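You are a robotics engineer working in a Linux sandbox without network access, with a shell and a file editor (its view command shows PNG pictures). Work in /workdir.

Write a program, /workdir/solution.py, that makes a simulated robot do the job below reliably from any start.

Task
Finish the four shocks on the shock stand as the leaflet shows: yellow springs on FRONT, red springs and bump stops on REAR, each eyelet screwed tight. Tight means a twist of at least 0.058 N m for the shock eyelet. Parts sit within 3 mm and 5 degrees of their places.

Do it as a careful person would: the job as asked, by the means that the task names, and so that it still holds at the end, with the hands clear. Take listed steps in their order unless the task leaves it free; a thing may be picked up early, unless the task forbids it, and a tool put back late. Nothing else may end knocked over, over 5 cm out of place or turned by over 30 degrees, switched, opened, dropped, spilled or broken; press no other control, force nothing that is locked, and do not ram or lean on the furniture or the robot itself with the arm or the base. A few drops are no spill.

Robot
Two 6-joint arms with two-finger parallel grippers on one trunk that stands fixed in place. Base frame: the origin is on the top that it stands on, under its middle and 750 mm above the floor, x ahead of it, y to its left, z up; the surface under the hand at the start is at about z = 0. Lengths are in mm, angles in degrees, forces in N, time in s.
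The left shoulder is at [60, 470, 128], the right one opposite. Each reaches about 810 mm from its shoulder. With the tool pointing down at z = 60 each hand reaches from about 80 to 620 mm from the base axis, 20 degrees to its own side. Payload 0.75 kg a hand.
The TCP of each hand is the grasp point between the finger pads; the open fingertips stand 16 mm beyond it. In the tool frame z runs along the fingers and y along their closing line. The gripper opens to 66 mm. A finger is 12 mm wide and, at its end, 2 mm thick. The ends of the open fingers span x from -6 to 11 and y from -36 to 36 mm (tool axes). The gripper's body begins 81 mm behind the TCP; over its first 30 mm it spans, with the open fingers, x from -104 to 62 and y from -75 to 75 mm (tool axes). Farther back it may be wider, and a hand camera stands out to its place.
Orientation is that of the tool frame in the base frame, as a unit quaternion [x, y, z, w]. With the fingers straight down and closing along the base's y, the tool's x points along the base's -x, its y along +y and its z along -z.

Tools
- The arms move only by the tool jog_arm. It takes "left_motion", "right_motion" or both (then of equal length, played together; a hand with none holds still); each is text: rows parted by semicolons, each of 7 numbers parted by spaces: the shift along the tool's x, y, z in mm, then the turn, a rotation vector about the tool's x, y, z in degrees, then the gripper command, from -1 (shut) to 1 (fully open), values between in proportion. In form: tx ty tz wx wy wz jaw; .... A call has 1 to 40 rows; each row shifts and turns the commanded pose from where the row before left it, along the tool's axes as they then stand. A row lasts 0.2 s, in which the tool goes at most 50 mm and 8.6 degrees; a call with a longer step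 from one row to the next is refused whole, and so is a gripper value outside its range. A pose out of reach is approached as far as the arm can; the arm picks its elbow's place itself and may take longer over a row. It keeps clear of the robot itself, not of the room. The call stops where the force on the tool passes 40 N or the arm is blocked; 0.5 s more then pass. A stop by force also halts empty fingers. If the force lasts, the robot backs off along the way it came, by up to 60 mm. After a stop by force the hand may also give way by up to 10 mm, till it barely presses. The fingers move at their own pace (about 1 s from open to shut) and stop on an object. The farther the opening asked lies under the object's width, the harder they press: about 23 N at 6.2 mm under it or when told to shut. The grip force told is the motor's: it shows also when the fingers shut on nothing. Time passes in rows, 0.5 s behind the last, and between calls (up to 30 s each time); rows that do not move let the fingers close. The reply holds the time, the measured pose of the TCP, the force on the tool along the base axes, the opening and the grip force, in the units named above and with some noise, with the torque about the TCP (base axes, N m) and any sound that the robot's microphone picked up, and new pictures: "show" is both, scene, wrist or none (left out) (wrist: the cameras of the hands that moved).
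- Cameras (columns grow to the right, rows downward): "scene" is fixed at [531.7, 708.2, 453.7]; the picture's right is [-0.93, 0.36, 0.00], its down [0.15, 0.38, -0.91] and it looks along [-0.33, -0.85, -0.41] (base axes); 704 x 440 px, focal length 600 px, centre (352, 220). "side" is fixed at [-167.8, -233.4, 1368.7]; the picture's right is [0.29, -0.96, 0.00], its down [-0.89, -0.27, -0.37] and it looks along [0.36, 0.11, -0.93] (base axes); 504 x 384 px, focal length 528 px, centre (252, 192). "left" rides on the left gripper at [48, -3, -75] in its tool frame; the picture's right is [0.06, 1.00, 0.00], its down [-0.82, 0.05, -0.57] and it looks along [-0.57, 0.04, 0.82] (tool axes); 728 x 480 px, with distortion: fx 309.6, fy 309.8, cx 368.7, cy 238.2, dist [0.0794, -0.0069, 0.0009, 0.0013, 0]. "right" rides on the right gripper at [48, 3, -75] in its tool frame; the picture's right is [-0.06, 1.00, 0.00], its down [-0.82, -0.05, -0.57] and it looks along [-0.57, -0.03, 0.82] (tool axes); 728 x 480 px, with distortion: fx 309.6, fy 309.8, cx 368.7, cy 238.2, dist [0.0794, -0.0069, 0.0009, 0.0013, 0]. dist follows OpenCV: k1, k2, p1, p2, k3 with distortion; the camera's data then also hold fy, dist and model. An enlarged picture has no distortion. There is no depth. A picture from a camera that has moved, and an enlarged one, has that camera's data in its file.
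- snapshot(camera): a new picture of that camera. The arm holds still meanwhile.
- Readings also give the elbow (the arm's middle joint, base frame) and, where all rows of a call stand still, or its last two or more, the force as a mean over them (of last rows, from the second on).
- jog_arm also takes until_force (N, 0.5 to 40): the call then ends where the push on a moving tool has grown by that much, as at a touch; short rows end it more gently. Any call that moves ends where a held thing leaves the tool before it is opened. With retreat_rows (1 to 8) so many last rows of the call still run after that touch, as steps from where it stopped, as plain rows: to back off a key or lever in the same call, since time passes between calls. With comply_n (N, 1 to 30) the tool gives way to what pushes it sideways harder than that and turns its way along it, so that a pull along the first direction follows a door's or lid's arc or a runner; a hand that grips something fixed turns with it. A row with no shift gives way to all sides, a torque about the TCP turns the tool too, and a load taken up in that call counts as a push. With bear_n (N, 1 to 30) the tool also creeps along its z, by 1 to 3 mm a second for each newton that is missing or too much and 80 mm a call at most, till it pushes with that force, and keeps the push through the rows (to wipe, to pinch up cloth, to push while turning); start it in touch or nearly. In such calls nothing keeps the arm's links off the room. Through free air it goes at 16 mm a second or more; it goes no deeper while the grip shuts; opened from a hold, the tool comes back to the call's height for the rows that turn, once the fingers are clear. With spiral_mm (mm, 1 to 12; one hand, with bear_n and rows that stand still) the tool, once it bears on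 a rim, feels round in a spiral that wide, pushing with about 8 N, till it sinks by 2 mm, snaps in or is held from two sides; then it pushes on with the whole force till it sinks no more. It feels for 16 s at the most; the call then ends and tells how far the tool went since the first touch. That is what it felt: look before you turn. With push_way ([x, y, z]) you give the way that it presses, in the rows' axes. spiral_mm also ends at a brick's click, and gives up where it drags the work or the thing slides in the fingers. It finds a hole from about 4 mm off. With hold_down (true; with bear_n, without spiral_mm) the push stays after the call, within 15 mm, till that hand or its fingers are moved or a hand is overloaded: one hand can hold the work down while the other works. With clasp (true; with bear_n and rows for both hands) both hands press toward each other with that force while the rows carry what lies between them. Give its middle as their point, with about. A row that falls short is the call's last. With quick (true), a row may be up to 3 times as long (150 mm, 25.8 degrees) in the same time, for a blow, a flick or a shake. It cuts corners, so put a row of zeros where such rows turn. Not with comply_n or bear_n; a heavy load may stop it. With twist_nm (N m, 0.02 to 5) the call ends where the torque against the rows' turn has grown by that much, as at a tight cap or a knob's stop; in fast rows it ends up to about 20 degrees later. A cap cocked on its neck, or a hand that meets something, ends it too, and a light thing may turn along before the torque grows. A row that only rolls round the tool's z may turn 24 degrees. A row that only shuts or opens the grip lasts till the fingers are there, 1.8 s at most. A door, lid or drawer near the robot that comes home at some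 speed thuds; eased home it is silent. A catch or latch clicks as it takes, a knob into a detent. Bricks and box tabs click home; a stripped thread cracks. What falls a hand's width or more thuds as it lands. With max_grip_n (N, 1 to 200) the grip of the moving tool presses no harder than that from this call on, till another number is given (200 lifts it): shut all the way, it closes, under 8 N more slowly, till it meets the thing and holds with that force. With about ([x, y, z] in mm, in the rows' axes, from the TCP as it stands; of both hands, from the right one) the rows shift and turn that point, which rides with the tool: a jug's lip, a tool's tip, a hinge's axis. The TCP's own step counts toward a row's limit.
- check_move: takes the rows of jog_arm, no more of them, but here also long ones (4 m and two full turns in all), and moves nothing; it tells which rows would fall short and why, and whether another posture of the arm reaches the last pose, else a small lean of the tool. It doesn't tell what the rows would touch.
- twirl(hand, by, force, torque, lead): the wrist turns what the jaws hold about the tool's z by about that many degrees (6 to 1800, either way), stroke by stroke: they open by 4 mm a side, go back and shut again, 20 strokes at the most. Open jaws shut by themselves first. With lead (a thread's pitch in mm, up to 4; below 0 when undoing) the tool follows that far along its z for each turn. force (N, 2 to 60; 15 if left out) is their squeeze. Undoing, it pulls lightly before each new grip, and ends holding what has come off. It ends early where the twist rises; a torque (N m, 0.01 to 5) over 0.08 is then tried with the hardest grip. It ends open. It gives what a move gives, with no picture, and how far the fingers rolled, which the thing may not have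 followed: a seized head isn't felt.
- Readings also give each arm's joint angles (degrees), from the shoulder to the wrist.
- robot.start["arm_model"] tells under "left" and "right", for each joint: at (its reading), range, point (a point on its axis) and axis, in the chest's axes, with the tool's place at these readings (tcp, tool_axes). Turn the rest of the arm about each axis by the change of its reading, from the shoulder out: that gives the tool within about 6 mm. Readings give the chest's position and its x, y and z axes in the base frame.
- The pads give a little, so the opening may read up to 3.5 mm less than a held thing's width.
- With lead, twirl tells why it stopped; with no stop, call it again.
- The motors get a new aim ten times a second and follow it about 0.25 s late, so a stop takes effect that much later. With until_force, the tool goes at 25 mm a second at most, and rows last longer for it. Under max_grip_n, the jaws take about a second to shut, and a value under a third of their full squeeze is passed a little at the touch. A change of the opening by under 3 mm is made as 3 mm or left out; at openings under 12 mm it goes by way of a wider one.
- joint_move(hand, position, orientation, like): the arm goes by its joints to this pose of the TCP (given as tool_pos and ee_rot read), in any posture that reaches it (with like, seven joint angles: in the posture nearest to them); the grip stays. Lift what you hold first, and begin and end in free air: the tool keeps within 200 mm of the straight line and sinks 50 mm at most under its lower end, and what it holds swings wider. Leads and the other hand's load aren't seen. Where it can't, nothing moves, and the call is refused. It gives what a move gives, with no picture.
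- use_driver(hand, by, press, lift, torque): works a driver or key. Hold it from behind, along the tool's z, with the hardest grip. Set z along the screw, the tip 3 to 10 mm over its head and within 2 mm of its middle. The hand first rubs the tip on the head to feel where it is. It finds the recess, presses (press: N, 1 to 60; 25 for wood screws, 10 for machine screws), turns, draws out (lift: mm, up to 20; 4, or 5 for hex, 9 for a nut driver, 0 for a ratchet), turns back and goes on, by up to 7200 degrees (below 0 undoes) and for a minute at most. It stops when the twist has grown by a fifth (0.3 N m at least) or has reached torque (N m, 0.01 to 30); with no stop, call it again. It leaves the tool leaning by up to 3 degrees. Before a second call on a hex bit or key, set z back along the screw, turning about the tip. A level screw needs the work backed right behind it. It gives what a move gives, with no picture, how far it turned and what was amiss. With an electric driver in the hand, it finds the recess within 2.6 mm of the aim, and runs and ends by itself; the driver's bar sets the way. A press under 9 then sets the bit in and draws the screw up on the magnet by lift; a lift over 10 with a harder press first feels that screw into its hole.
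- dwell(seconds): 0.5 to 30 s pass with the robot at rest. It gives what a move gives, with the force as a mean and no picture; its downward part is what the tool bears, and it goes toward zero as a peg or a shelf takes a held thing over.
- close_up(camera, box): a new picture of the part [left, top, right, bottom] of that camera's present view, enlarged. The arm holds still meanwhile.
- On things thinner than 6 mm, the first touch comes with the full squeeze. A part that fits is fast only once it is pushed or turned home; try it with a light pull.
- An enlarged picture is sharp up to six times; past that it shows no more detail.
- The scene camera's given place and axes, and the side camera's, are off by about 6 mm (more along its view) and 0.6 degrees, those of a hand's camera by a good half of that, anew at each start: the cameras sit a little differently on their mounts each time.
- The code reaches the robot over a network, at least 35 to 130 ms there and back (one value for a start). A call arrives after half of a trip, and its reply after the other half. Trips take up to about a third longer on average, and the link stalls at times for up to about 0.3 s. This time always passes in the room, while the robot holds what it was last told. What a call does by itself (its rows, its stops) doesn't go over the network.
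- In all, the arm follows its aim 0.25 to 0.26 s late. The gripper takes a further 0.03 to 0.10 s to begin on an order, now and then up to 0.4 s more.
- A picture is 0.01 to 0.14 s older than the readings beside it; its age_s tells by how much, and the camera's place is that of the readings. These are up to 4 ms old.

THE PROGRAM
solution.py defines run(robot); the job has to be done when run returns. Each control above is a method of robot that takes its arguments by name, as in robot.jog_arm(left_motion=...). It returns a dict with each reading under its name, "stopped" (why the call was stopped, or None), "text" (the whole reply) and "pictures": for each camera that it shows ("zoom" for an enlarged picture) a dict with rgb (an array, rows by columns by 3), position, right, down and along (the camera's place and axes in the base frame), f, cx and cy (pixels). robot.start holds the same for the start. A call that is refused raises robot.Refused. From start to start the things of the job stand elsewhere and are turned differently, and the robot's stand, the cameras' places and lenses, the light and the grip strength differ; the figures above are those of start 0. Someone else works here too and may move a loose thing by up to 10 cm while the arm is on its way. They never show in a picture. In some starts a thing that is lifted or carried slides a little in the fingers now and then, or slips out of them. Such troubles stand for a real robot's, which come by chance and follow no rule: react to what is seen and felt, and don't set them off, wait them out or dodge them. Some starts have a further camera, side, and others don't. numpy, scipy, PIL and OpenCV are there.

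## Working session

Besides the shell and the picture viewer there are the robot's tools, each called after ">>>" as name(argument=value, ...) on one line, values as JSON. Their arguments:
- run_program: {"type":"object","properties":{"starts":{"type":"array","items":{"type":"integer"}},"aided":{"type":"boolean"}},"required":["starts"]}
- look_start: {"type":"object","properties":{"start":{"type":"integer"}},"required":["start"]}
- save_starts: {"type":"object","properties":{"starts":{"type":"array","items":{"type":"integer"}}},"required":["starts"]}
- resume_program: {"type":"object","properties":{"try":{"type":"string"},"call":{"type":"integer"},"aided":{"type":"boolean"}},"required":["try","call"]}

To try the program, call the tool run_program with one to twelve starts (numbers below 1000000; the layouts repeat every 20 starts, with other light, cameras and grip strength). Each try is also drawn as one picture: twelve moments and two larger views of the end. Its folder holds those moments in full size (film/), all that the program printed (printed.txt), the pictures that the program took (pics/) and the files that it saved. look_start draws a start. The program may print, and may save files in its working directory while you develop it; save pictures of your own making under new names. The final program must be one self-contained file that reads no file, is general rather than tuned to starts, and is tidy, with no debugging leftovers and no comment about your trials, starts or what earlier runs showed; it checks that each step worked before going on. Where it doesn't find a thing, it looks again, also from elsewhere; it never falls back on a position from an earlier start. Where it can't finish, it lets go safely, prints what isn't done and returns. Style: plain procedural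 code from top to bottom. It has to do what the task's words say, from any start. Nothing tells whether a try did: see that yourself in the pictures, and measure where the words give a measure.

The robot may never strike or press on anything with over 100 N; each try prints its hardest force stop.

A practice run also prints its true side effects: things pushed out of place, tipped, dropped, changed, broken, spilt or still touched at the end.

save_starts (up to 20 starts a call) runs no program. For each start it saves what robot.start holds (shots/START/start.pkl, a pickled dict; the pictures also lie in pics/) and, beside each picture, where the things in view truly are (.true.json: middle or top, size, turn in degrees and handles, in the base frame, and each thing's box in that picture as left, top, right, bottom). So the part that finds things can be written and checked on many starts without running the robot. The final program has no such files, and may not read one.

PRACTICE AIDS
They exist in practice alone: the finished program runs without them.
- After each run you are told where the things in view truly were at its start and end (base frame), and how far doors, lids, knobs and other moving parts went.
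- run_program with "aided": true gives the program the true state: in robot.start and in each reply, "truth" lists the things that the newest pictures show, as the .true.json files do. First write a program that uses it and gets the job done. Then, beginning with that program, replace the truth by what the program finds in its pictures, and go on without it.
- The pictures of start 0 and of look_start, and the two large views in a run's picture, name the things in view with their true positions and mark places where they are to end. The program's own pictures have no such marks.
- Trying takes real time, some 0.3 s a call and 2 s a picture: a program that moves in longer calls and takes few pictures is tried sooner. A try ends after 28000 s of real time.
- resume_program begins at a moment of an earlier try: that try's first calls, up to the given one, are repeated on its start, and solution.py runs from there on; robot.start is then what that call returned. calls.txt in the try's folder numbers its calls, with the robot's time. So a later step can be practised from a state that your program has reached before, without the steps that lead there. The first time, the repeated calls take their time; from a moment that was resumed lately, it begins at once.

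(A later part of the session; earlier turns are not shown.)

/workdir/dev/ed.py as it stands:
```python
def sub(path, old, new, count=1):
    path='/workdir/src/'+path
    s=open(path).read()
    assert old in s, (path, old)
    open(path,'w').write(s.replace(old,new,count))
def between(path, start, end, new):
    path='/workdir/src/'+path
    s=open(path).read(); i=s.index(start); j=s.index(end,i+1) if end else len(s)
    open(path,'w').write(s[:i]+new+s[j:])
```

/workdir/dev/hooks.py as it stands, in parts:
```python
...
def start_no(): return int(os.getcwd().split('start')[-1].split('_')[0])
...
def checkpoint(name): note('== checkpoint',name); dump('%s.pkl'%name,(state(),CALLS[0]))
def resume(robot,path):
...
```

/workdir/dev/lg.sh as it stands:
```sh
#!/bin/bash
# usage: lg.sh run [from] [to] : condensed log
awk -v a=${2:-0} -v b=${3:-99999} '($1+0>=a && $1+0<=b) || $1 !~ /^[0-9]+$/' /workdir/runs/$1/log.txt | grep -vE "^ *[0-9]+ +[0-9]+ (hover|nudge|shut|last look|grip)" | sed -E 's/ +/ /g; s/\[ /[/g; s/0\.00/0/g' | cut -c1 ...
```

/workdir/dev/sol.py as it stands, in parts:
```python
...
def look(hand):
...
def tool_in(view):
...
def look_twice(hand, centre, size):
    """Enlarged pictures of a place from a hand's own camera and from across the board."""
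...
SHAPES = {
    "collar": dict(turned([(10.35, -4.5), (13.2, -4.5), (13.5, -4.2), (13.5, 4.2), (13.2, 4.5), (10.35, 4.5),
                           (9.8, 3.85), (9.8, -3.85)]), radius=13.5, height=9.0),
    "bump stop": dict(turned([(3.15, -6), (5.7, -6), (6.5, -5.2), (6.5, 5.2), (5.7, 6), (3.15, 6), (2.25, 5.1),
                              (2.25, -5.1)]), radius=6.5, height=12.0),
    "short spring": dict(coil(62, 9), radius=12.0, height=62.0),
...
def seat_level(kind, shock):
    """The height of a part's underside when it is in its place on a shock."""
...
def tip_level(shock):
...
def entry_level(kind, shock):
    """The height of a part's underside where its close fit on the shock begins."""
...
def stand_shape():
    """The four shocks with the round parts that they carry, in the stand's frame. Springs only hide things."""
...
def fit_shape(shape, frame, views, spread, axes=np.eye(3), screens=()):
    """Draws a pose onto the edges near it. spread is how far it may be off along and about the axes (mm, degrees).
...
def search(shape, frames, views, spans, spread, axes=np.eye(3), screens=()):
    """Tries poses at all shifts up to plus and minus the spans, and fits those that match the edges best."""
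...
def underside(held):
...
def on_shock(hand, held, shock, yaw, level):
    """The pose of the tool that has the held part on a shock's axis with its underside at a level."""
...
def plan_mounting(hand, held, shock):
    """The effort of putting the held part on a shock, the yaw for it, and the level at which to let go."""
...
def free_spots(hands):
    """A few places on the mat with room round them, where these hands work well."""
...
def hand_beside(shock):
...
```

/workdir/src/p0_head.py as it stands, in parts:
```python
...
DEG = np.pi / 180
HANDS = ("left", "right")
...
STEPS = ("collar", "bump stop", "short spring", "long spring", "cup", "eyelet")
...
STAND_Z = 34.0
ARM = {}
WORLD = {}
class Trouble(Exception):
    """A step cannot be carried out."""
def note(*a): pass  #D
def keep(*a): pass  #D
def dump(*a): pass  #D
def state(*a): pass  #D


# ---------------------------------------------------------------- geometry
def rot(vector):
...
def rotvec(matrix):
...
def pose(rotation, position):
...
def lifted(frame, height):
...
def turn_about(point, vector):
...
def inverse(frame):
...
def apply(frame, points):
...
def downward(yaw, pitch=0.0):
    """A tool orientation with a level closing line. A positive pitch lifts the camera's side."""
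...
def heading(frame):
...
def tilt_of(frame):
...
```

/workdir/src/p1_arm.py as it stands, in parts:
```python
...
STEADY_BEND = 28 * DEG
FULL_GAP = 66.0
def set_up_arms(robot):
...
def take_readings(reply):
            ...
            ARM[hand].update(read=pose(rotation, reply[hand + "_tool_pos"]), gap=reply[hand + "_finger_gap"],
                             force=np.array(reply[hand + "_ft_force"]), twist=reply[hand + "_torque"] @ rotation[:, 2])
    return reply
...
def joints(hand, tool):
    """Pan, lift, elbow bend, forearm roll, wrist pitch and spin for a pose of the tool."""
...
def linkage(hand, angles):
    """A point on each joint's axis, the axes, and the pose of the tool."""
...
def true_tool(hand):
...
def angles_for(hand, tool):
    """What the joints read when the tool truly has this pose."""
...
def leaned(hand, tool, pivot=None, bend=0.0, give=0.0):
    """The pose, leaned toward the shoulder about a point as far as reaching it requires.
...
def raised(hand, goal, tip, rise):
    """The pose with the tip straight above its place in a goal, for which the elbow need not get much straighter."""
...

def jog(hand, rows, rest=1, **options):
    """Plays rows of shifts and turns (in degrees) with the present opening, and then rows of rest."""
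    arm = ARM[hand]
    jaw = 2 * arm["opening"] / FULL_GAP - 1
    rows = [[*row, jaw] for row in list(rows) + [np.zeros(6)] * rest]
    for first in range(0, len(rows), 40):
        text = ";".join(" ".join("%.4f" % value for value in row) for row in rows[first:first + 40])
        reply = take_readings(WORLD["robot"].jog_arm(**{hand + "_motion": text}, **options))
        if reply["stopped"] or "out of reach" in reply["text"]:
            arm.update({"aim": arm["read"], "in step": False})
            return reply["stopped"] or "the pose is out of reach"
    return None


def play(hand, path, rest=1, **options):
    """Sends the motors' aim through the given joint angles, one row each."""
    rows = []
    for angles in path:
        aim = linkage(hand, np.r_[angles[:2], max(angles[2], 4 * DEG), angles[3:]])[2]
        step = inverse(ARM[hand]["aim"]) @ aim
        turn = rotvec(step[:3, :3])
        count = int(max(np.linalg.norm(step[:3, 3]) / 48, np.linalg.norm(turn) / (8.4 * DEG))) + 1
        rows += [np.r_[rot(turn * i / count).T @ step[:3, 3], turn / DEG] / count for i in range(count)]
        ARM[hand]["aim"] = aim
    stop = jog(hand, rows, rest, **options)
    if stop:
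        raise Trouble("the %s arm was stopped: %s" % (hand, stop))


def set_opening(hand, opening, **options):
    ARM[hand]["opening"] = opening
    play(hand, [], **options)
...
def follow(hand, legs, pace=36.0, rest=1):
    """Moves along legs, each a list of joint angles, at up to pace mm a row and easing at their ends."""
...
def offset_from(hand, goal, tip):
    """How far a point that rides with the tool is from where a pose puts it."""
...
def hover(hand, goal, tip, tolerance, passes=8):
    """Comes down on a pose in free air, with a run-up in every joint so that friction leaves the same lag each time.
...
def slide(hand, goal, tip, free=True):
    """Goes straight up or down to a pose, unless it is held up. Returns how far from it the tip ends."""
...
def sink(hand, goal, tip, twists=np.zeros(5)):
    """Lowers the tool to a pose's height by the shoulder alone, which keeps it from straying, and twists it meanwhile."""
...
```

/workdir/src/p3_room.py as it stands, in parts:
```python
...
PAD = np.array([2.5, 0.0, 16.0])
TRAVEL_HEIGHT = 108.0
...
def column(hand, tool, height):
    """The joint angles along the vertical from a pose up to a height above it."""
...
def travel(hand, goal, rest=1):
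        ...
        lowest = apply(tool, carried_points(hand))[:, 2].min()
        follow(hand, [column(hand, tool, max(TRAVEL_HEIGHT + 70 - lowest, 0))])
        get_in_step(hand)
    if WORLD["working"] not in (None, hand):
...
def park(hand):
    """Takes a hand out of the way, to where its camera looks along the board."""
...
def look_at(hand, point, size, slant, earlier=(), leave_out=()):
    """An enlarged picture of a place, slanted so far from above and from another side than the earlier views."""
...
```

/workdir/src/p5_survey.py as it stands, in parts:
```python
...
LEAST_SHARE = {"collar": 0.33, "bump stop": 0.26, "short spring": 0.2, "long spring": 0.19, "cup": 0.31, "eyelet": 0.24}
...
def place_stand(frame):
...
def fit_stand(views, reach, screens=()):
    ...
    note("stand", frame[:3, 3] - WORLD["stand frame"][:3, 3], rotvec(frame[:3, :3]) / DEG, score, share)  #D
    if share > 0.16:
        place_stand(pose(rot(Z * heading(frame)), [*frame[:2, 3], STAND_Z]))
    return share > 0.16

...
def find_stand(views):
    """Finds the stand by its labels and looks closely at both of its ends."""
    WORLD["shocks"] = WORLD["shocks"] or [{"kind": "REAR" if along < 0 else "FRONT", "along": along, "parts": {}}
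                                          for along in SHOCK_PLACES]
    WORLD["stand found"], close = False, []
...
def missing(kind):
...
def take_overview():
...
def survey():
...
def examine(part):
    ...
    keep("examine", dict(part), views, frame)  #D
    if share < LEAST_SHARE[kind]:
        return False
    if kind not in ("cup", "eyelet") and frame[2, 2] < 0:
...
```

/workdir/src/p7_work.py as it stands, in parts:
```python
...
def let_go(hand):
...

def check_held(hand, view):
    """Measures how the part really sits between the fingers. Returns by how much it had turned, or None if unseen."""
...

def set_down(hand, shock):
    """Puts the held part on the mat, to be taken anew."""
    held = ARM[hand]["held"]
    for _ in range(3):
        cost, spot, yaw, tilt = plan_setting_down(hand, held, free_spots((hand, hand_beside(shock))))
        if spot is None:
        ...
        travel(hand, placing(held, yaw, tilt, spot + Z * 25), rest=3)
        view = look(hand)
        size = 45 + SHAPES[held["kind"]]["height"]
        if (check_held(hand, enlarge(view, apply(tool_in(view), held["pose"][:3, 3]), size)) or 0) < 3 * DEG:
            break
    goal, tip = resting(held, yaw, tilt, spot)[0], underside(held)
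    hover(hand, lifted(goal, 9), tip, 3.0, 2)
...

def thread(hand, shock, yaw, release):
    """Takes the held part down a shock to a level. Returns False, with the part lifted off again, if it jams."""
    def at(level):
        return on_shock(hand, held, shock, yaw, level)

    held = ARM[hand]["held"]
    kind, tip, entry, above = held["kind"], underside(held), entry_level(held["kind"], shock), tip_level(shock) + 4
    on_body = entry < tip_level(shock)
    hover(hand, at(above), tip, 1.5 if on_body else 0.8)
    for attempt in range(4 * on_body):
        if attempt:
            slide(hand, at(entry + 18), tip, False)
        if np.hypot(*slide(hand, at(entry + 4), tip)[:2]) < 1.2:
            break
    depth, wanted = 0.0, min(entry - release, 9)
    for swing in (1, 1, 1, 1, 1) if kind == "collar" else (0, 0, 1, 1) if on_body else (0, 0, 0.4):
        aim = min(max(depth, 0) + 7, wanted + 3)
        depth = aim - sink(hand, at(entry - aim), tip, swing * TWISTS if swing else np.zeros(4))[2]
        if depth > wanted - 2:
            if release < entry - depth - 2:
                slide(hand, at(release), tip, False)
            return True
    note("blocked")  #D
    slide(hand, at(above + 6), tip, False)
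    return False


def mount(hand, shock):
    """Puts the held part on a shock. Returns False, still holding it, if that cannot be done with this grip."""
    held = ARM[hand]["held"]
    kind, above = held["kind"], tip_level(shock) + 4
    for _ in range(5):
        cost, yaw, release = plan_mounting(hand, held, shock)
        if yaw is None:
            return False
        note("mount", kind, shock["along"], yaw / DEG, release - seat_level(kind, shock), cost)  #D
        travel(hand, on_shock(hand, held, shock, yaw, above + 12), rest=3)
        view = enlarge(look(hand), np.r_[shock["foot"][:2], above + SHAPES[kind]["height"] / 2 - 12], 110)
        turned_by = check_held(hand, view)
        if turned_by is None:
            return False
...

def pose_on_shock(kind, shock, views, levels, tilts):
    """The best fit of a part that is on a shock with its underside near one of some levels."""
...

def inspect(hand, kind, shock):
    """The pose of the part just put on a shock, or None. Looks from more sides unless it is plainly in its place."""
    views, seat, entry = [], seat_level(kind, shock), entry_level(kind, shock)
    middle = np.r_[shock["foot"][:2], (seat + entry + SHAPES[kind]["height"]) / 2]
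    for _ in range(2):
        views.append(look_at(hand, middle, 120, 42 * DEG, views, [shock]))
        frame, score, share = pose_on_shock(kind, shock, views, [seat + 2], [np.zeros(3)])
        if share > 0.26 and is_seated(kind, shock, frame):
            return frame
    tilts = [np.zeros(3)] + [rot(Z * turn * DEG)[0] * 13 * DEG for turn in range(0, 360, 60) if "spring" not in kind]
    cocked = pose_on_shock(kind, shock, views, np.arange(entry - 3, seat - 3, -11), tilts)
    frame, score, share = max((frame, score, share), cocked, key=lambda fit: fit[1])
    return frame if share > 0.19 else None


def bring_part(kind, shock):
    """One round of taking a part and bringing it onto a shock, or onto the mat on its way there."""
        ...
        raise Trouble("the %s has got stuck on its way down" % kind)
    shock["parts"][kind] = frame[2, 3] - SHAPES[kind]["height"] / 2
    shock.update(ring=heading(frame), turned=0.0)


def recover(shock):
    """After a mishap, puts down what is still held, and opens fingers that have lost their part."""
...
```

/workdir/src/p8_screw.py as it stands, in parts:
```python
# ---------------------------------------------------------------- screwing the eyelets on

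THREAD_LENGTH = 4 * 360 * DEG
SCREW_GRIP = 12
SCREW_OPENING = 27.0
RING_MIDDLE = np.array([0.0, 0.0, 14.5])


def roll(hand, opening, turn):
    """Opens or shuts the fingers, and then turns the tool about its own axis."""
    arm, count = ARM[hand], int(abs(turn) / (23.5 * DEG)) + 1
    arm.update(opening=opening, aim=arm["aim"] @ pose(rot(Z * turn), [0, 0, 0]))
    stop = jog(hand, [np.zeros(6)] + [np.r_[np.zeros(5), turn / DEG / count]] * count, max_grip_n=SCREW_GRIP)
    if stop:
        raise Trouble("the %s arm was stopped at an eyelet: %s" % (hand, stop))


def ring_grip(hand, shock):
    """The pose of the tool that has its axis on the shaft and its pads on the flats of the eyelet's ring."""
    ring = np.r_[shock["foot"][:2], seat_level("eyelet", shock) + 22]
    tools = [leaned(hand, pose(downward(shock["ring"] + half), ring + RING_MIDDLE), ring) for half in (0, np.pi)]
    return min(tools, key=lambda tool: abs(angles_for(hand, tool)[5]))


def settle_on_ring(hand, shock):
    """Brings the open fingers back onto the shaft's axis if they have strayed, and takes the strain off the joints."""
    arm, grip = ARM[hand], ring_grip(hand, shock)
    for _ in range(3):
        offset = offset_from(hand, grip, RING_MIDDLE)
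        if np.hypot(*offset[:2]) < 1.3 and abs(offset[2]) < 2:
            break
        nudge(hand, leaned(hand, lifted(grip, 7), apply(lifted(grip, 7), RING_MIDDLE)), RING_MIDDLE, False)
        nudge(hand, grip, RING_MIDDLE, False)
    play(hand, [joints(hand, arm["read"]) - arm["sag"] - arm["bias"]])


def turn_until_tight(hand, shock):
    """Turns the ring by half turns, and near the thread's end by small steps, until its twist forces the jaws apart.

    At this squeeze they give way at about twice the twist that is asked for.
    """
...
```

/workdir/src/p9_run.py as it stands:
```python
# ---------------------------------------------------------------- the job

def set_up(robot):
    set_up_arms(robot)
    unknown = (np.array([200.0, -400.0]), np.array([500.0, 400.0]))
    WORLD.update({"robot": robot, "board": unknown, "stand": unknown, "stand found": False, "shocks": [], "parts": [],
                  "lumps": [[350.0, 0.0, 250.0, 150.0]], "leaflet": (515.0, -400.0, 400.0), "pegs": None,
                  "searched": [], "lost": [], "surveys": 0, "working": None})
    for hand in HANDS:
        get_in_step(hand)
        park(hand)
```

```bash
cd /workdir && python3 - <<'EOF'
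import sys; sys.path.insert(0,'dev')
from ed import *
p='p1_arm.py'
sub(p,'twist=reply[hand + "_torque"] @ rotation[:, 2])','twist=-rotation[:, 2] @ reply[hand + "_torque"])')
p='p7_work.py'
between(p,'def check_held','def set_down','''def check_held(hand, views):
    """Measures how the part really sits between the fingers. Returns by how much it had turned, or None if unseen."""
    if not holds_something(hand):
        raise Trouble("the %s has slipped out of the fingers" % ARM[hand]["held"]["kind"])
    held, tool = ARM[hand]["held"], tool_in(views[0])
    shape, expected, axes = SHAPES[held["kind"]], tool @ held["pose"], tool[:3, :3]
    screens = [(stand_shape(), WORLD["stand frame"])]
    near = fit_shape(shape, expected, views, [0.8, 0.8, 0.5, 1, 2.5, 3], axes, screens)
    frames = [tool @ turn_about(PAD - 5 * Z, Y * turn * DEG) @ held["pose"] for turn in range(-48, 49, 6)]
    far = search(shape, frames, views, [axes[:, 0] * 8, axes[:, 2] * 12], [3, 0.8, 3, 1.5, 10, 10], axes, screens)
    frame, score, share = far if far[1] > near[1] + 0.15 * abs(near[1]) + 3 else near
    note("held", (inverse(tool) @ frame)[:3, 3] - held["pose"][:3, 3], rotvec(axes.T @ frame[:3, :3] @ expected[:3, :3].T @ axes) / DEG, near[1:], far[1:])  #D
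    keep("held", dict(held), views, frame)  #D
    if share < 0.13:
        return None
    held["pose"] = inverse(tool) @ frame
    return np.arccos(min(frame[:3, 2] @ expected[:3, 2], 1))


''')
between(p,'        view = look(hand)\n        size','    goal, tip = resting','''        views = look_twice(hand, apply(true_tool(hand), held["pose"][:3, 3]), 45 + SHAPES[held["kind"]]["height"])
        if (check_held(hand, views) or 0) < 3 * DEG:
            break
''')
between(p,'def thread','def pose_on_shock','''def thread(hand, shock, yaw, release):
    """Takes the held part down a shock to a level. Returns False, with the part lifted off again, if it jams."""
    def at(level):
        return on_shock(hand, held, shock, yaw, level)

    held = ARM[hand]["held"]
    kind, tip, entry, above = held["kind"], underside(held), entry_level(held["kind"], shock), tip_level(shock) + 4
    on_body = entry < tip_level(shock)
    if not hover(hand, at(above), tip, 1.5 if on_body else 0.8):
        return False
    for attempt in range(4 * on_body):
        if attempt:
            slide(hand, at(entry + 18), tip, False)
        if np.hypot(*slide(hand, at(entry + 4), tip)[:2]) < 1.2:
            break
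    depth, wanted = 0.0, min(entry - release, 9)
    for swing in (1, 1, 1, 1, 1) if kind == "collar" else (0, 0, 1, 1) if on_body else (0, 0, 0.4, 0.4):
        aim = min(max(depth, 0) + 8, wanted + 4)
        depth = aim - sink(hand, at(entry - aim), tip, swing * TWISTS if swing else np.zeros(4))[2]
        if kind == "eyelet" and depth > 1.5:
            check_held(hand, look_twice(hand, np.r_[shock["foot"][:2], entry], 90))
            depth = entry - apply(true_tool(hand), underside(held))[2]
            note("depth", depth)  #D
        if depth > wanted - 1.8:
            if release < entry - depth - 2:
                slide(hand, at(release), tip, False)
            return True
    note("blocked")  #D
    slide(hand, at(above + 6), tip, False)
    return False


def mount(hand, shock):
    """Puts the held part on a shock. Returns False, still holding it, if that cannot be done with this grip."""
    held = ARM[hand]["held"]
    kind, above = held["kind"], tip_level(shock) + 4
    for _ in range(5):
        cost, yaw, release = plan_mounting(hand, held, shock)
        if yaw is None:
            return False
        note("mount", kind, shock["along"], yaw / DEG, release - seat_level(kind, shock), cost, angles_for(hand, on_shock(hand, held, shock, yaw, above))[2] / DEG)  #D
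        travel(hand, on_shock(hand, held, shock, yaw, above + 12), rest=3)
        views = look_twice(hand, np.r_[shock["foot"][:2], above + SHAPES[kind]["height"] / 2 - 12], 110)
        turned_by = check_held(hand, views)
        if turned_by is None:
            return False
        if not fit_stand(views, 5, [(SHAPES[kind], true_tool(hand) @ held["pose"])]):
            find_stand(take_overview())
        elif turned_by < 4 * DEG and thread(hand, shock, yaw, release):
            let_go(hand)
            return True
    return False


''')
between(p,'def inspect','def bring_part','''def inspect(hand, kind, shock):
    """The pose of the part just put on a shock, or None. Looks from more sides unless it is plainly in its place."""
    views, seat, entry = [], seat_level(kind, shock), entry_level(kind, shock)
    middle = np.r_[shock["foot"][:2], (seat + entry + SHAPES[kind]["height"]) / 2]
    for _ in range(3):
        views.append(look_at(hand, middle, 120, 42 * DEG, views, [shock]))
        frame, score, share = pose_on_shock(kind, shock, views, [seat + 2], [np.zeros(3)])
        if share > 0.9 * LEAST_SHARE[kind] and is_seated(kind, shock, frame):
            return frame
    tilts = [np.zeros(3)] + [rot(Z * turn * DEG)[0] * 13 * DEG for turn in range(0, 360, 60) if "spring" not in kind]
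    cocked = pose_on_shock(kind, shock, views, np.arange(entry - 3, seat - 3, -11), tilts)
    frame, score, share = max((frame, score, share), cocked, key=lambda fit: fit[1])
    return frame if share > 0.65 * LEAST_SHARE[kind] else None


''')
sub(p,'''    shock["parts"][kind] = frame[2, 3] - SHAPES[kind]["height"] / 2
''','''    shock["parts"][kind] = seat_level(kind, shock) + 3 * (kind == "eyelet")
''')
p='p5_survey.py'
sub(p,'''    if share > 0.16:
        place_stand(pose(rot(Z * heading(frame)), [*frame[:2, 3], STAND_Z]))
    return share > 0.16''','''    if share > 0.13:
        place_stand(pose(rot(Z * heading(frame)), [*frame[:2, 3], STAND_Z]))
    return share > 0.13''')
sub(p,'''    if share < LEAST_SHARE[kind]:
''','''    mounted = [shock["foot"] for shock in WORLD["shocks"] if kind in shock["parts"]]
    if share < LEAST_SHARE[kind] or any(np.linalg.norm(foot[:2] - frame[:2, 3]) < 12 for foot in mounted):
''')
sub(p,'''"along": along, "parts": {}}
                                          for''','''"along": along, "parts": {},
                                           "tight": False} for''')
open('src/p8_screw.py','w').write('''# ---------------------------------------------------------------- screwing the eyelets on

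THREAD_LENGTH = 4 * 360 * DEG
TIGHT = 0.11
TWIST_PER_ANGLE = 0.005 / DEG
SCREW_GRIP = 12
SCREW_OPENING = 27.0
ON_AXIS = np.array([0.0, 0.0, 14.5])


def roll(hand, opening, turn, rest=1):
    """Opens or shuts the fingers, and then turns the tool about its own axis."""
    arm, count = ARM[hand], int(abs(turn) / (23.5 * DEG)) + 1
    arm.update(opening=opening, aim=arm["aim"] @ pose(rot(Z * turn), [0, 0, 0]))
    jog(hand, [np.zeros(6)] + [np.r_[np.zeros(5), turn / DEG / count]] * count, rest, max_grip_n=SCREW_GRIP)


def ring_grip(hand, shock):
    """The pose of the tool that has its axis on the shaft and its pads on the flats of the eyelet's ring."""
    ring = np.r_[shock["foot"][:2], seat_level("eyelet", shock) + 24]
    tools = [leaned(hand, pose(downward(shock["ring"] + half), ring + ON_AXIS), ring, STEADY_BEND, 1.5)
             for half in (0, np.pi)]
    return min(tools, key=lambda tool: abs(angles_for(hand, tool)[5]))


def reach_ring(hand, shock):
    """Looks how the eyelet stands, and puts the open fingers round its ring. Returns the pose that was aimed at."""
    arm, seat = ARM[hand], seat_level("eyelet", shock)
    arm["opening"] = SCREW_OPENING
    travel(hand, raised(hand, ring_grip(hand, shock), ON_AXIS, 26), rest=3)
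    views = look_twice(hand, np.r_[shock["foot"][:2], seat], 110)
    if not fit_stand(views, 5):
        find_stand(take_overview())
        raise Trouble("the stand was not where it had been")
    frame, _, share = pose_on_shock("eyelet", shock, views, [seat + 2], [np.zeros(3)])
    if share > 0.65 * LEAST_SHARE["eyelet"]:
        shock["ring"] = heading(frame)
    grip = ring_grip(hand, shock)
    note("ring", hand, shock["ring"] / DEG, 180 - tilt_of(grip) / DEG, angles_for(hand, grip) / DEG)  #D
    for _ in range(3):
        hover(hand, raised(hand, grip, ON_AXIS, 10), ON_AXIS, 1.0)
        offset = sink(hand, grip, ON_AXIS)
        for _ in range(2):
            if offset[2] > 1.5:
                offset = sink(hand, grip, ON_AXIS)
        if np.hypot(*offset[:2]) < 2 and abs(offset[2]) < 2.5:
            play(hand, [joints(hand, arm["read"]) - arm["sag"] - arm["bias"]])
            return grip
    raise Trouble("the fingers do not come to rest round the eyelet")


def turn_until_tight(hand, shock, grip):
    """Turns the ring by half turns, and from the thread's end on by small steps, until it has twice read tight.

    Returns the twist, which is what the wrist reads beyond its own friction.
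    """
    arm = ARM[hand]
    roll(hand, SCREW_OPENING, -15 * DEG)
    roll(hand, SCREW_OPENING, 15 * DEG, 4)
    free, twists = [arm["twist"]], [0.0]
    roll(hand, 0.0, 0.0)
    while min(twists[-2:]) < TIGHT:
        offset = offset_from(hand, grip, ON_AXIS)
        note("screw", shock["turned"] / DEG, joints(hand, arm["read"])[5] / DEG, arm["gap"], arm["twist"], twists[-1], offset, arm["force"])  #D
        if not 4.5 < arm["gap"] < 8.5 or np.abs(offset).max() > 4.5:
            shock["turned"] = max(shock["turned"], THREAD_LENGTH * (arm["gap"] > 8.5 and len(twists) > 1))
            raise Trouble("the fingers are not on the flats of the eyelet")
        if shock["turned"] > 2.5 * THREAD_LENGTH:
            raise Trouble("the eyelet turns without getting tight")
        if joints(hand, arm["aim"])[5] > (60 if twists[-1] < 0.04 else 135) * DEG:
            roll(hand, SCREW_OPENING, -np.pi)
        step = np.clip((TIGHT + 0.015 - twists[-1]) / TWIST_PER_ANGLE, 4 * DEG, 20 * DEG)
        if twists[-1] < 0.07:
            step = max(step, min(THREAD_LENGTH - shock["turned"], 95 * DEG - joints(hand, arm["aim"])[5]))
        roll(hand, 0.0, step, 4)
        shock["turned"] += step
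        twists.append(arm["twist"] - np.median(free))
        if shock["turned"] < THREAD_LENGTH + DEG and twists[-1] < 0.07:
            free.append(arm["twist"])
    note("tight", shock["turned"] / DEG, arm["gap"], np.array(free), np.array(twists[-6:]), heading(true_tool(hand)) / DEG)  #D
    return twists[-1]


def screw_on(shock):
    """Screws a shock's eyelet tight, and looks whether it has come all the way down."""
    hand = max(HANDS, key=lambda hand: tilt_of(ring_grip(hand, shock)))
    twist = turn_until_tight(hand, shock, reach_ring(hand, shock))
    shock["ring"] = heading(true_tool(hand))
    set_opening(hand, SCREW_OPENING)
    slide(hand, lifted(true_tool(hand), 15), ON_AXIS, False)
    frame = inspect(hand, "eyelet", shock)
    if frame is None or frame[2, 3] - SHAPES["eyelet"]["height"] / 2 > seat_level("eyelet", shock) + 1.6:
        raise Trouble("the eyelet is not down on its cup")
    shock["tight"] = True
    print("The eyelet of %s is tight at %.2f N m." % (name_of(shock), twist))
''')
p='p1_arm.py'
between(p,'def jog(','def set_opening','''def jog(hand, rows, rest=1, **options):
    """Plays rows of shifts and turns (in degrees) with the present opening, and then rows of rest."""
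    arm = ARM[hand]
    jaw = 2 * arm["opening"] / FULL_GAP - 1
    rows = [[*row, jaw] for row in list(rows) + [np.zeros(6)] * rest]
    for first in range(0, len(rows), 40):
        text = ";".join(" ".join("%.4f" % value for value in row) for row in rows[first:first + 40])
        try:
            reply = take_readings(WORLD["robot"].jog_arm(**{hand + "_motion": text}, **options))
            stop = reply["stopped"] or "out of reach" in reply["text"] and "the pose is out of reach"
        except WORLD["robot"].Refused as refusal:
            stop = str(refusal)
        if stop:
            arm.update({"aim": arm["read"], "in step": False})
            raise Trouble("the %s arm was stopped: %s" % (hand, stop))


def play(hand, path, rest=1, **options):
    """Sends the motors' aim through the given joint angles, one row each."""
    rows = []
    for angles in path:
        aim = linkage(hand, np.r_[angles[:2], max(angles[2], 4 * DEG), angles[3:]])[2]
        step = inverse(ARM[hand]["aim"]) @ aim
        turn = rotvec(step[:3, :3])
        count = int(max(np.linalg.norm(step[:3, 3]) / 48, np.linalg.norm(turn) / (8.4 * DEG))) + 1
        rows += [np.r_[rot(turn * i / count).T @ step[:3, 3], turn / DEG] / count for i in range(count)]
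        ARM[hand]["aim"] = aim
    jog(hand, rows, rest, **options)


''')
open('src/p9_run.py','w').write('''# ---------------------------------------------------------------- the job

def set_up(robot):
    set_up_arms(robot)
    unknown = (np.array([200.0, -400.0]), np.array([500.0, 400.0]))
    WORLD.update({"robot": robot, "board": unknown, "stand": unknown, "stand found": False, "shocks": [], "parts": [],
                  "lumps": [[350.0, 0.0, 250.0, 150.0]], "leaflet": (515.0, -400.0, 400.0), "pegs": None,
                  "searched": [], "lost": [], "surveys": 0, "working": None})


def name_of(shock):
    return "the %s %s shock" % ("outer" if abs(shock["along"]) > 50 else "inner", shock["kind"])


def persist(action, is_done, rounds, *arguments):
    """Repeats an action until it has had its effect, and clears up after each mishap. Returns whether it has."""
    for _ in range(rounds):
        try:
            recover()
            if is_done():
                return True
            action(*arguments)
        except (Trouble, ValueError, WORLD["robot"].Refused) as trouble:
            print("Mishap: %s." % trouble)
            note("TROUBLE", traceback.format_exc(-2) if not isinstance(trouble, Trouble) else trouble)  #D
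    return is_done()


def begin():
    for hand in HANDS:
        park(hand)
    survey()


def assemble():
    """Takes the leaflet's steps in their order, and stops at one that cannot be finished."""
    if not persist(begin, lambda: WORLD["pegs"] is not None, 3):
        return
    for kind in STEPS:
        for shock in sorted(missing(kind), key=lambda shock: shock["foot"][1]):
            checkpoint("%s%d" % (kind.replace(" ", ""), shock["along"]))  #D
            if not persist(bring_part, lambda: kind in shock["parts"], 12, kind, shock):
                return
            checkpoint("screw%d" % shock["along"]) if kind == "eyelet" else None  #D
            if kind == "eyelet" and not persist(screw_on, lambda: shock["tight"], 5, shock):
                return


def report():
    undone = ["%s on %s" % (kind, name_of(shock)) for kind in STEPS for shock in missing(kind)]
    undone += ["tightening the eyelet of " + name_of(shock) for shock in WORLD["shocks"] if not shock["tight"]]
    if not WORLD["shocks"]:
        print("Not done: anything, since the shock stand was not found.")
    else:
        print("Not done: %s." % "; ".join(undone) if undone else "All four shocks are finished.")


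def run(robot):
    set_up(robot)
    assemble()
    persist(lambda: park(WORLD["working"]), lambda: WORLD["working"] is None, 3)
    report()
''')
p='p7_work.py'
sub(p,'def set_down(hand, shock):','def set_down(hand, taker):')
sub(p,'to be taken anew."""','to be taken anew by the same hand or another."""')
sub(p,'free_spots((hand, hand_beside(shock))))','free_spots((hand, taker)))')
sub(p,'''        set_down(hand, shock)
        return''','''        set_down(hand, hand_beside(shock))
        return''')
sub(p,'def recover(shock):','def recover():')
sub(p,'''            set_down(hand, shock)
        elif''','''            set_down(hand, hand)
        elif''')
sub('p3_room.py','''        follow(hand, [column(hand, tool, max(TRAVEL_HEIGHT + 70 - lowest, 0))])
''','''        if lowest < TRAVEL_HEIGHT + 70:
            follow(hand, [column(hand, tool, TRAVEL_HEIGHT + 70 - lowest)])
''')
sub('p0_head.py','def state(*a): pass  #D\n','def state(*a): pass  #D\ndef checkpoint(*a): pass  #D\n')
EOF
cat > dev/r2.py <<'EOF'
def run(robot):
    n=start_no(); resume(robot,{1:'029_start1/cup84.pkl',0:'029_start0/cup-84.pkl'}[n])
    for h in HANDS: ARM[h]['outlook']=None
    for s in WORLD['shocks']: s['tight']=False
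    w=WORLD['working']; park(w); park(HANDS[w=='left'])
    try:
        assemble(); persist(lambda: park(WORLD["working"]), lambda: WORLD["working"] is None, 3); report()
    except Exception: note(traceback.format_exc())
EOF
python3 build.py hooks r2 && python3 -c "import solution"; grep -n "checkpoint" runs/029_start1/log.txt | tail -8; grep -n "checkpoint" runs/029_start0/log.txt | tail -5
```

```text
291: 481  599 == checkpoint cup-28
310: 508  635 == checkpoint cup28
329: 537  672 == checkpoint cup84
433: 651  846 == checkpoint eyelet-84
491: 726  947 == checkpoint tight-84
598:1090 1567 == checkpoint eyelet-28
614:    if kind=='eyelet': screw_on(shock); checkpoint('tight%d'%shock['along'])
623:1105 1583 == checkpoint fail
240: 396  482 == checkpoint shortspring84
266: 431  519 == checkpoint longspring-84
323: 586  772 == checkpoint longspring-28
344: 615  809 == checkpoint cup-84
364: 633  842 == checkpoint fail
```

>>> resume_program(try="029_start1", call=537)

```text
start 1: the program ran to its end; ended at 1813 s after 366 calls; force stops 0; side effects: none; picture: runs/030_start1/film.png
truly, at the start (base frame, mm): preload collar middle [231.0, 224.0, 21.0], turned 145.0 degrees; short spring middle [430.0, 243.0, 47.0], turned -90.0 degrees; spring cup middle [237.0, -43.0, 22.0], turned -75.0 degrees; preload collar middle [286.0, -170.0, 21.0], turned 25.0 degrees; short spring middle [430.0, -135.0, 47.0], turned -90.0 degrees; spring cup middle [177.0, -112.0, 6.0], turned 143.0 degrees; preload collar middle [221.0, 45.0, 21.0], turned 100.0 degrees; long spring middle [408.0, 190.0, 54.0], turned -179.0 degrees; spring cup middle [253.0, 120.0, 22.0], turned 106.0 degrees; bump stop middle [430.0, 301.0, 22.0], turned -90.0 degrees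; preload collar middle [207.0, -300.0, 5.0], turned -68.0 degrees; long spring middle [415.0, -176.0, 54.0], turned 122.0 degrees; spring cup middle [322.0, -282.0, 22.0], turned 21.0 degrees; bump stop middle [430.0, -251.0, 22.0], turned -90.0 degrees; shock eyelet middle [291.0, 306.0, 21.0], turned 30.0 degrees; shock eyelet middle [270.0, -251.0, 30.0], turned -90.0 degrees
truly, at the end (base frame, mm): preload collar middle [351.0, 109.0, 50.0], turned 158.0 degrees; short spring middle [351.0, 109.0, 86.0], turned -46.0 degrees; spring cup middle [350.0, 53.0, 120.0], turned -110.0 degrees; preload collar middle [350.0, -3.0, 50.0], turned 22.0 degrees; short spring middle [350.0, 54.0, 86.0], turned 59.0 degrees; spring cup middle [350.0, -3.0, 134.0], turned 7.0 degrees; preload collar middle [351.0, 53.0, 50.0], turned 174.0 degrees; long spring middle [350.0, -3.0, 93.0], turned 135.0 degrees; spring cup middle [351.0, 109.0, 120.0], turned -163.0 degrees; bump stop middle [350.0, -3.0, 108.0], turned -81.0 degrees; preload collar middle [350.0, -59.0, 50.0], turned 80.0 degrees; long spring middle [349.0, -59.0, 93.0], turned 134.0 degrees; spring cup middle [350.0, -59.0, 134.0], turned 19.0 degrees; bump stop middle [350.0, -59.0, 108.0], turned -58.0 degrees; shock eyelet middle [350.0, 109.0, 140.0], turned 84.0 degrees; shock eyelet middle [350.0, -59.0, 154.0], turned -99.0 degrees
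The eyelet of the outer REAR shock is tight at 0.12 N m.
Mishap: the fingers are not on the flats of the eyelet.
Mishap: the fingers are not on the flats of the eyelet.
The eyelet of the inner REAR shock is tight at 0.15 N m.
The eyelet of the inner FRONT shock is tight at 0.13 N m.
The eyelet of the outer FRONT shock is tight at 0.12 N m.
All four shocks are finished.
```

```bash
cd /workdir; W=135 dev/lg.sh 030_start1 0 760 | grep -v " screw " | head -70
```

```text
 541 708 == checkpoint eyelet-84
 547 717 examine eyelet [270.36 -246.80 30.20] [270 -245.98 29.86] 0.62 47.00 0.40
 554 727 mount eyelet -84.00 126.02 3.00 0.95 38.55
 559 734 held [0.60 0.11 -0.11] [-0 0.63 0.36] (25.67 0.41) (28.20 0.44)
 559 735 stand [-0.11 0.10 0.05] [-0.03 -0.02 0.07] 66.61 0.28
 563 743 sink [0.24 -0.21 2.90] 4 [-3.30 -5.50 1.40] 5.90
 566 746 held [0.82 0.06 -0.05] [0 1.05 0.40] (24.29 0.40) (30.03 0.45)
 566 746 depth 5.02
 571 752 on shock eyelet [0.05 0.02 3.01] [-0.07 0.15 125.34] 25.55 0.39
 571 752 == checkpoint screw-84
 575 756 stand [-0.13 0.23 0.05] [-0.02 -0.02 0.12] 91.85 0.31
 575 757 on shock eyelet [-0.05 0.10 2.89] [-0.50 0.52 123.79] 60.50 0.45
 575 757 ring right 123.79 0 [54.21 -46.34 40.85 -0.22 98.24 -71.58]
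 578 760 sink [0.93 0.79 2.00] 5 [-1.10 -2.30 0.70] 26.80
 579 761 sink [0.74 0.56 -0.80] 5 [-4.20 -5.50 -2.00] 26.80
 603 860 tight 1487.89 6.80 [0.05 0.06 0.05 0.03 0.04 0.07 0.09 0.05 0.09] [0 0.04 -0.02 0.01 0.13 0.12] 76.48
 608 867 on shock eyelet [-0.10 0 -0.33] [-0.31 0.25 80.56] 22.13 0.37
 608 867 == checkpoint eyelet-28
 614 875 examine eyelet [351.03 -225.09 30.20] [351.60 -227.36 21.16] 97.67 117.10 0.56
 624 901 set down [240 0 16.00] 270 -4.00 41.25 3.21
 629 913 held [0.74 0.14 -0.36] [-0.03 0.32 1.24] (36.66 0.38) (39.94 0.39)
 631 916 sink [0.16 -1.77 0.99] 5 [-0.20 -1.30 1.90] 10
 632 917 sink [-0.07 -1.91 0.32] 5 [-1.40 -1.50 2.00] 10
 640 928 examine eyelet [240.08 -1.69 32.18] [239.52 -3.53 30.14] 0.14 39.59 0.37
 652 942 mount eyelet -28.00 -53.32 3.00 1.01 35.89
 657 952 held [1.14 -0.04 -0.70] [0.05 -0.30 -1.66] (6.19 0.26) (18.50 0.38)
 657 953 stand [0.01 -0.37 0.04] [-0.07 -0.02 -0.02] 111.97 0.29
 663 965 sink [0.52 0.31 3.54] 4 [-2.00 2.80 0.30] 5.90
 666 969 held [0.01 -0.14 0.09] [0.13 -0.23 0.12] (22.92 0.41) (24.20 0.42)
 666 969 depth 4.48
 671 975 on shock eyelet [0.01 0.03 3.02] [0.24 0.23 126.65] 20.11 0.36
 671 975 == checkpoint screw-28
 675 979 stand [-0.20 -0.08 0.03] [-0.08 -0.04 0.02] 72.12 0.26
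 675 979 on shock eyelet [-0.03 0.03 2.94] [-0.23 -0.39 126.39] 42.73 0.38
 675 979 ring left 126.39 3.75 [-57.84 -36.32 22.76 -2.08 99.72 -5.63]
 679 983 sink [1.12 -1.64 1.37] 5 [-2.80 6.20 -2.40] 26.80
 694 1043 TROUBLE the fingers are not on the flats of the eyelet
 699 1049 stand [0.42 -0.68 -0.02] [-0.02 -0.03 -0.03] 58.74 0.25
 699 1050 on shock eyelet [0.08 0.04 0.66] [0.37 0.06 25.94] 57.32 0.40
 699 1050 ring left 25.94 4.00 [-57.83 -36.42 22.96 -2.09 99.38 -85.18]
 706 1058 sink [-0.62 0.13 3.33] 5 [-3.70 6.60 -1.60] 27.20
 707 1059 sink [-0.02 -0.50 2.43] 5 [0.70 -1.00 0.30] 27.20
 708 1059 sink [0.38 -1.31 2.03] 5 [2.40 -3.30 1.90] 27.20
 715 1081 TROUBLE the fingers are not on the flats of the eyelet
 720 1090 stand [0.07 0.29 -0.01] [0.01 -0.03 -0.07] 124.24 0.27
 720 1091 on shock eyelet [0.03 -0.12 -0.11] [0.31 0.02 25.68] 65.20 0.43
 720 1091 ring left 25.68 4.00 [-57.77 -36.48 23.08 -2.10 99.29 -84.84]
 725 1097 sink [0.79 -1.08 2.81] 5 [0.70 -1.80 2.10] 27.30
 726 1098 sink [1.55 -2.59 -1.61] 5 [2.10 -3.30 2.40] 27.30
 728 1100 sink [-0.19 0.19 0.72] 5 [-4.80 6.20 -2.00] 27.30
 738 1129 tight 1489.04 7.70 [0.02 0.03] [0.01 0.06 0.09 0.10 0.16 0.15] -100.64
 743 1134 on shock eyelet [-0.23 0.14 0.33] [0.17 0.05 90.04] 17.90 0.33
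 743 1134 == checkpoint eyelet28
 749 1142 examine eyelet [350.11 304.67 30.20] [349.96 306.08 30.18] 0.19 71.59 0.49
 757 1153 mount eyelet 28.00 -53.86 3.00 0.82 42.87
```

View /workdir/runs/030_start1/film.png

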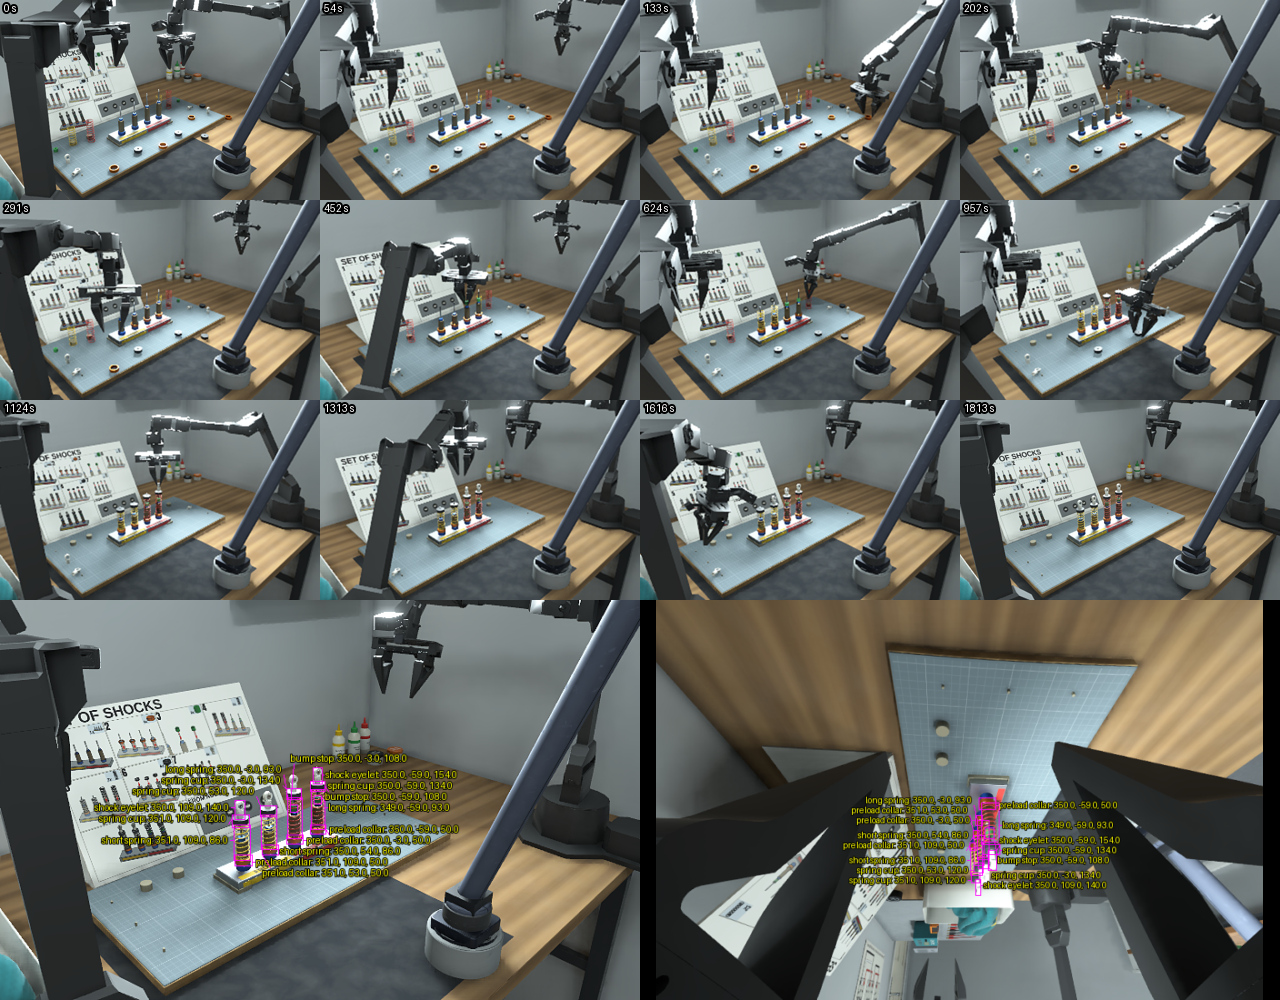

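```bash
cd /workdir && grep -E " (screw|tight|ring) " runs/030_start1/log.txt | sed -E 's/ +/ /g; s/\[ /[/g; s/\.00 / /g' | cut -c1-125 | awk '{ $2=""; print }' | sed -n '1,75p'
```

```text
575  ring right 123.79 0 [54.21 -46.34 40.85 -0.22 98.24 -71.58]
583  screw 0 -72.09 6.20 0.02 0 [0.02 1.52 0.22] [0.30 0.90 -0.40]
584  screw 167.07 94.92 6.20 0.06 0 [2.63 -2.26 -0.25] [3.50 1.60 4.20]
586  screw 347.07 94.80 6.20 0.05 -0.01 [0.20 0.03 0.05] [1.70 0.50 2.70]
588  screw 527.07 94.89 6.20 0.03 -0.03 [1.18 -0.94 -0.86] [1.70 0.90 1.00]
590  screw 707.07 94.48 6.20 0.04 -0.02 [1.07 -0.80 -0.34] [0.90 -0.40 1.00]
592  screw 887.07 94.76 6.20 0.07 0.02 [0.86 -0.70 -1.24] [-2.80 -4.90 0.00]
594  screw 1067.07 94.76 6.20 0.09 0.04 [1.08 -0.84 -1.36] [-2.60 -6.60 0.20]
596  screw 1247.07 94.60 6.20 0.05 0 [1.04 -0.79 -0.34] [-0.30 -0.60 2.20]
598  screw 1427.07 94.76 6.10 0.09 0.04 [0.73 -0.29 -0.94] [-0.30 -0.20 1.00]
599  screw 1443.89 111.65 6.10 0.03 -0.02 [0.73 -0.28 -0.94] [-0.50 -2.50 0.50]
601  screw 1463.89 -48.56 6.20 0.06 0.01 [0.84 0.46 -0.11] [-1.20 -2.40 -0.40]
602  screw 1483.89 -28.65 6.80 0.18 0.13 [0.95 0.36 -0.13] [-1.30 -3.10 -0.50]
603  tight 1487.89 6.80 [0.05 0.06 0.05 0.03 0.04 0.07 0.09 0.05 0.09] [0 0.04 -0.02 0.01 0.13 0.12] 76.48
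675  ring left 126.39 3.75 [-57.84 -36.32 22.76 -2.08 99.72 -5.63]
683  screw 0 -5.80 6.20 -0.04 0 [1.71 -0.78 0.47] [2.10 -2.20 0.40]
684  screw 101.11 95.05 6.20 0.07 0.04 [-0.40 -0.92 0.15] [1.80 -3.80 4.50]
686  screw 281.11 95.07 6.20 0.03 -0.02 [2.02 0.25 -0.01] [1.30 -1.40 -0.80]
688  screw 461.11 95.19 6.20 0.06 0.02 [0.49 -0.53 -1.16] [-3.90 6 -1.40]
690  screw 641.11 95.15 6.20 0.06 0.01 [1.55 -0.35 -0.33] [2.90 -3.70 1.30]
692  screw 821.11 95.23 6.20 0.07 0.01 [0.92 -0.17 -2.45] [-1.70 4.10 0.40]
694  screw 1001.11 95.23 6.20 0.04 -0.02 [1.32 -0.20 4.99] [-5 7.70 -0.10]
699  ring left 25.94 4 [-57.83 -36.42 22.96 -2.09 99.38 -85.18]
712  screw 1001.11 -85.42 6.20 -0.03 0 [-0.30 -0.25 3.15] [0.70 -1.90 0.40]
713  screw 1181.93 95.04 6.20 0.05 -0 [1.69 0.98 2.96] [-2.10 5.20 0.70]
715  screw 1361.93 94.96 6.20 0 -0.05 [1.08 0.84 5.07] [2.30 -2.40 3.60]
720  ring left 25.68 4 [-57.77 -36.48 23.08 -2.10 99.29 -84.84]
732  screw 1361.93 -85.14 6.20 -0.04 0 [-0.09 0.03 -0.57] [5.80 -7.80 3.40]
733  screw 1440 -7.13 6.20 0.03 0.01 [0.03 0.46 -0.71] [-2.90 5.50 -1.20]
734  screw 1460 12.77 6.20 0.09 0.06 [0.33 0.43 -0.82] [1.60 -2.80 1.60]
735  screw 1472.25 25.01 6.40 0.11 0.09 [0.30 0.43 -0.73] [-1 2.30 0.90]
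736  screw 1479.35 32.06 6.80 0.12 0.10 [-0.73 0.44 -0.34] [-4.60 6.60 -1.70]
737  screw 1485.04 37.55 7.30 0.18 0.16 [-0.06 0.79 -0.53] [-5.20 8 -2.10]
738  tight 1489.04 7.70 [0.02 0.03] [0.01 0.06 0.09 0.10 0.16 0.15] -100.64
776  ring left 124.80 0 [-54.50 -47.63 45.41 -2.09 92.14 -0.64]
784  screw 0 -0.54 6 0.01 0 [-0.09 1.27 1.65] [0.50 -1.50 0.60]
785  screw 96.05 95 6 0.03 -0.01 [1.50 0.89 1.15] [2.10 -3.50 1.20]
787  screw 276.05 95.16 6.10 0.03 -0.01 [0.23 0.85 -0.47] [2.50 -4.70 0.80]
789  screw 456.05 95.07 6.10 0.07 0.03 [0.66 1.35 0.64] [-2.60 4.20 -0.20]
791  screw 636.05 95.18 6.10 0.05 0.02 [0.71 1.43 -0.28] [-3 3.80 -0.90]
793  screw 816.05 95.13 6.20 0.07 0.03 [-0.07 0.94 1.03] [-0.70 2.20 -0.20]
795  screw 996.05 95.09 6.20 0.06 0.01 [1.33 1.66 -0.96] [3.40 -3.60 0.70]
797  screw 1176.05 95.15 6.10 0.06 0.01 [0.23 0.84 0.63] [0.80 -1.60 -0.20]
799  screw 1356.05 95.18 6.10 0.05 -0 [0.71 1.43 -0.68] [-1.90 3 -0.10]
801  screw 1440 -1.06 6.20 0.05 -0 [0.67 0.21 0.95] [1.60 -3.10 0.70]
802  screw 1460 19 6.40 0.10 0.05 [0.36 0.26 0.94] [1.80 -2.20 0.10]
803  screw 1475.88 34.78 6.80 0.11 0.06 [-0.20 0.28 0.61] [-2.50 2 0.20]
804  screw 1488.49 47.02 8.10 0.19 0.14 [-0.22 1.22 0.81] [0.20 0.70 0.80]
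805  tight 1492.49 8.20 [0.04 0.03 0.03 0.07 0.05 0.07 0.06 0.06 0.05 0.05] [-0 -0 0.05 0.06 0.14 0.13] -106.88
867  ring left 124.80 0 [-50.52 -58.07 62.27 -2.08 85.74 3.39]
875  screw 0 3.55 6 0.02 0 [1.17 -0.39 -0.21] [-0.50 -1 0.00]
876  screw 91.72 94.81 6.10 0.05 -0.01 [0.10 -0.17 0.03] [-1.80 1.90 0.10]
878  screw 271.72 94.70 6.20 0.04 -0.02 [0.69 0.44 -0.36] [-1.80 1 -0.30]
880  screw 451.72 95.25 6.20 0.03 -0.02 [0.69 0.23 0.04] [-0.80 0.20 2.00]
882  screw 631.72 95.27 6.20 0.05 0.01 [0.79 0.33 0.04] [1 -2 4.20]
884  screw 811.72 95.16 6.20 0.02 -0.03 [1.55 0.75 -0.23] [-0.70 1.10 0.30]
886  screw 991.72 94.92 6.10 0.05 0 [0.53 0.03 0.15] [-3.70 3.20 0.20]
888  screw 1171.72 95.12 6.20 0.06 0.01 [1.59 0.64 -0.46] [-1.40 1.40 -0.10]
890  screw 1351.72 95.17 6.20 0.05 -0 [0.72 0.07 -0.55] [-2.80 3.10 -0.20]
892  screw 1440 3.44 6.20 0.11 0.06 [1.19 0.66 -0.52] [-1.20 1.20 0.10]
893  screw 1452.67 16.06 6.20 0.06 0.01 [0.97 0.69 -0.59] [-2.60 2.70 0.00]
894  screw 1472.67 35.81 6.20 0.10 0.05 [0.97 0.67 -0.58] [-0.10 0.30 2.30]
895  screw 1487.20 50.12 7.20 0.18 0.13 [0.90 0.77 -0.56] [-1.10 0.30 0.40]
896  tight 1491.20 7.20 [0.06 0.05 0.04 0.03 0.05 0.02 0.05 0.06 0.05 0.11] [-0 0.06 0.01 0.05 0.13 0.12] -105.93
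```

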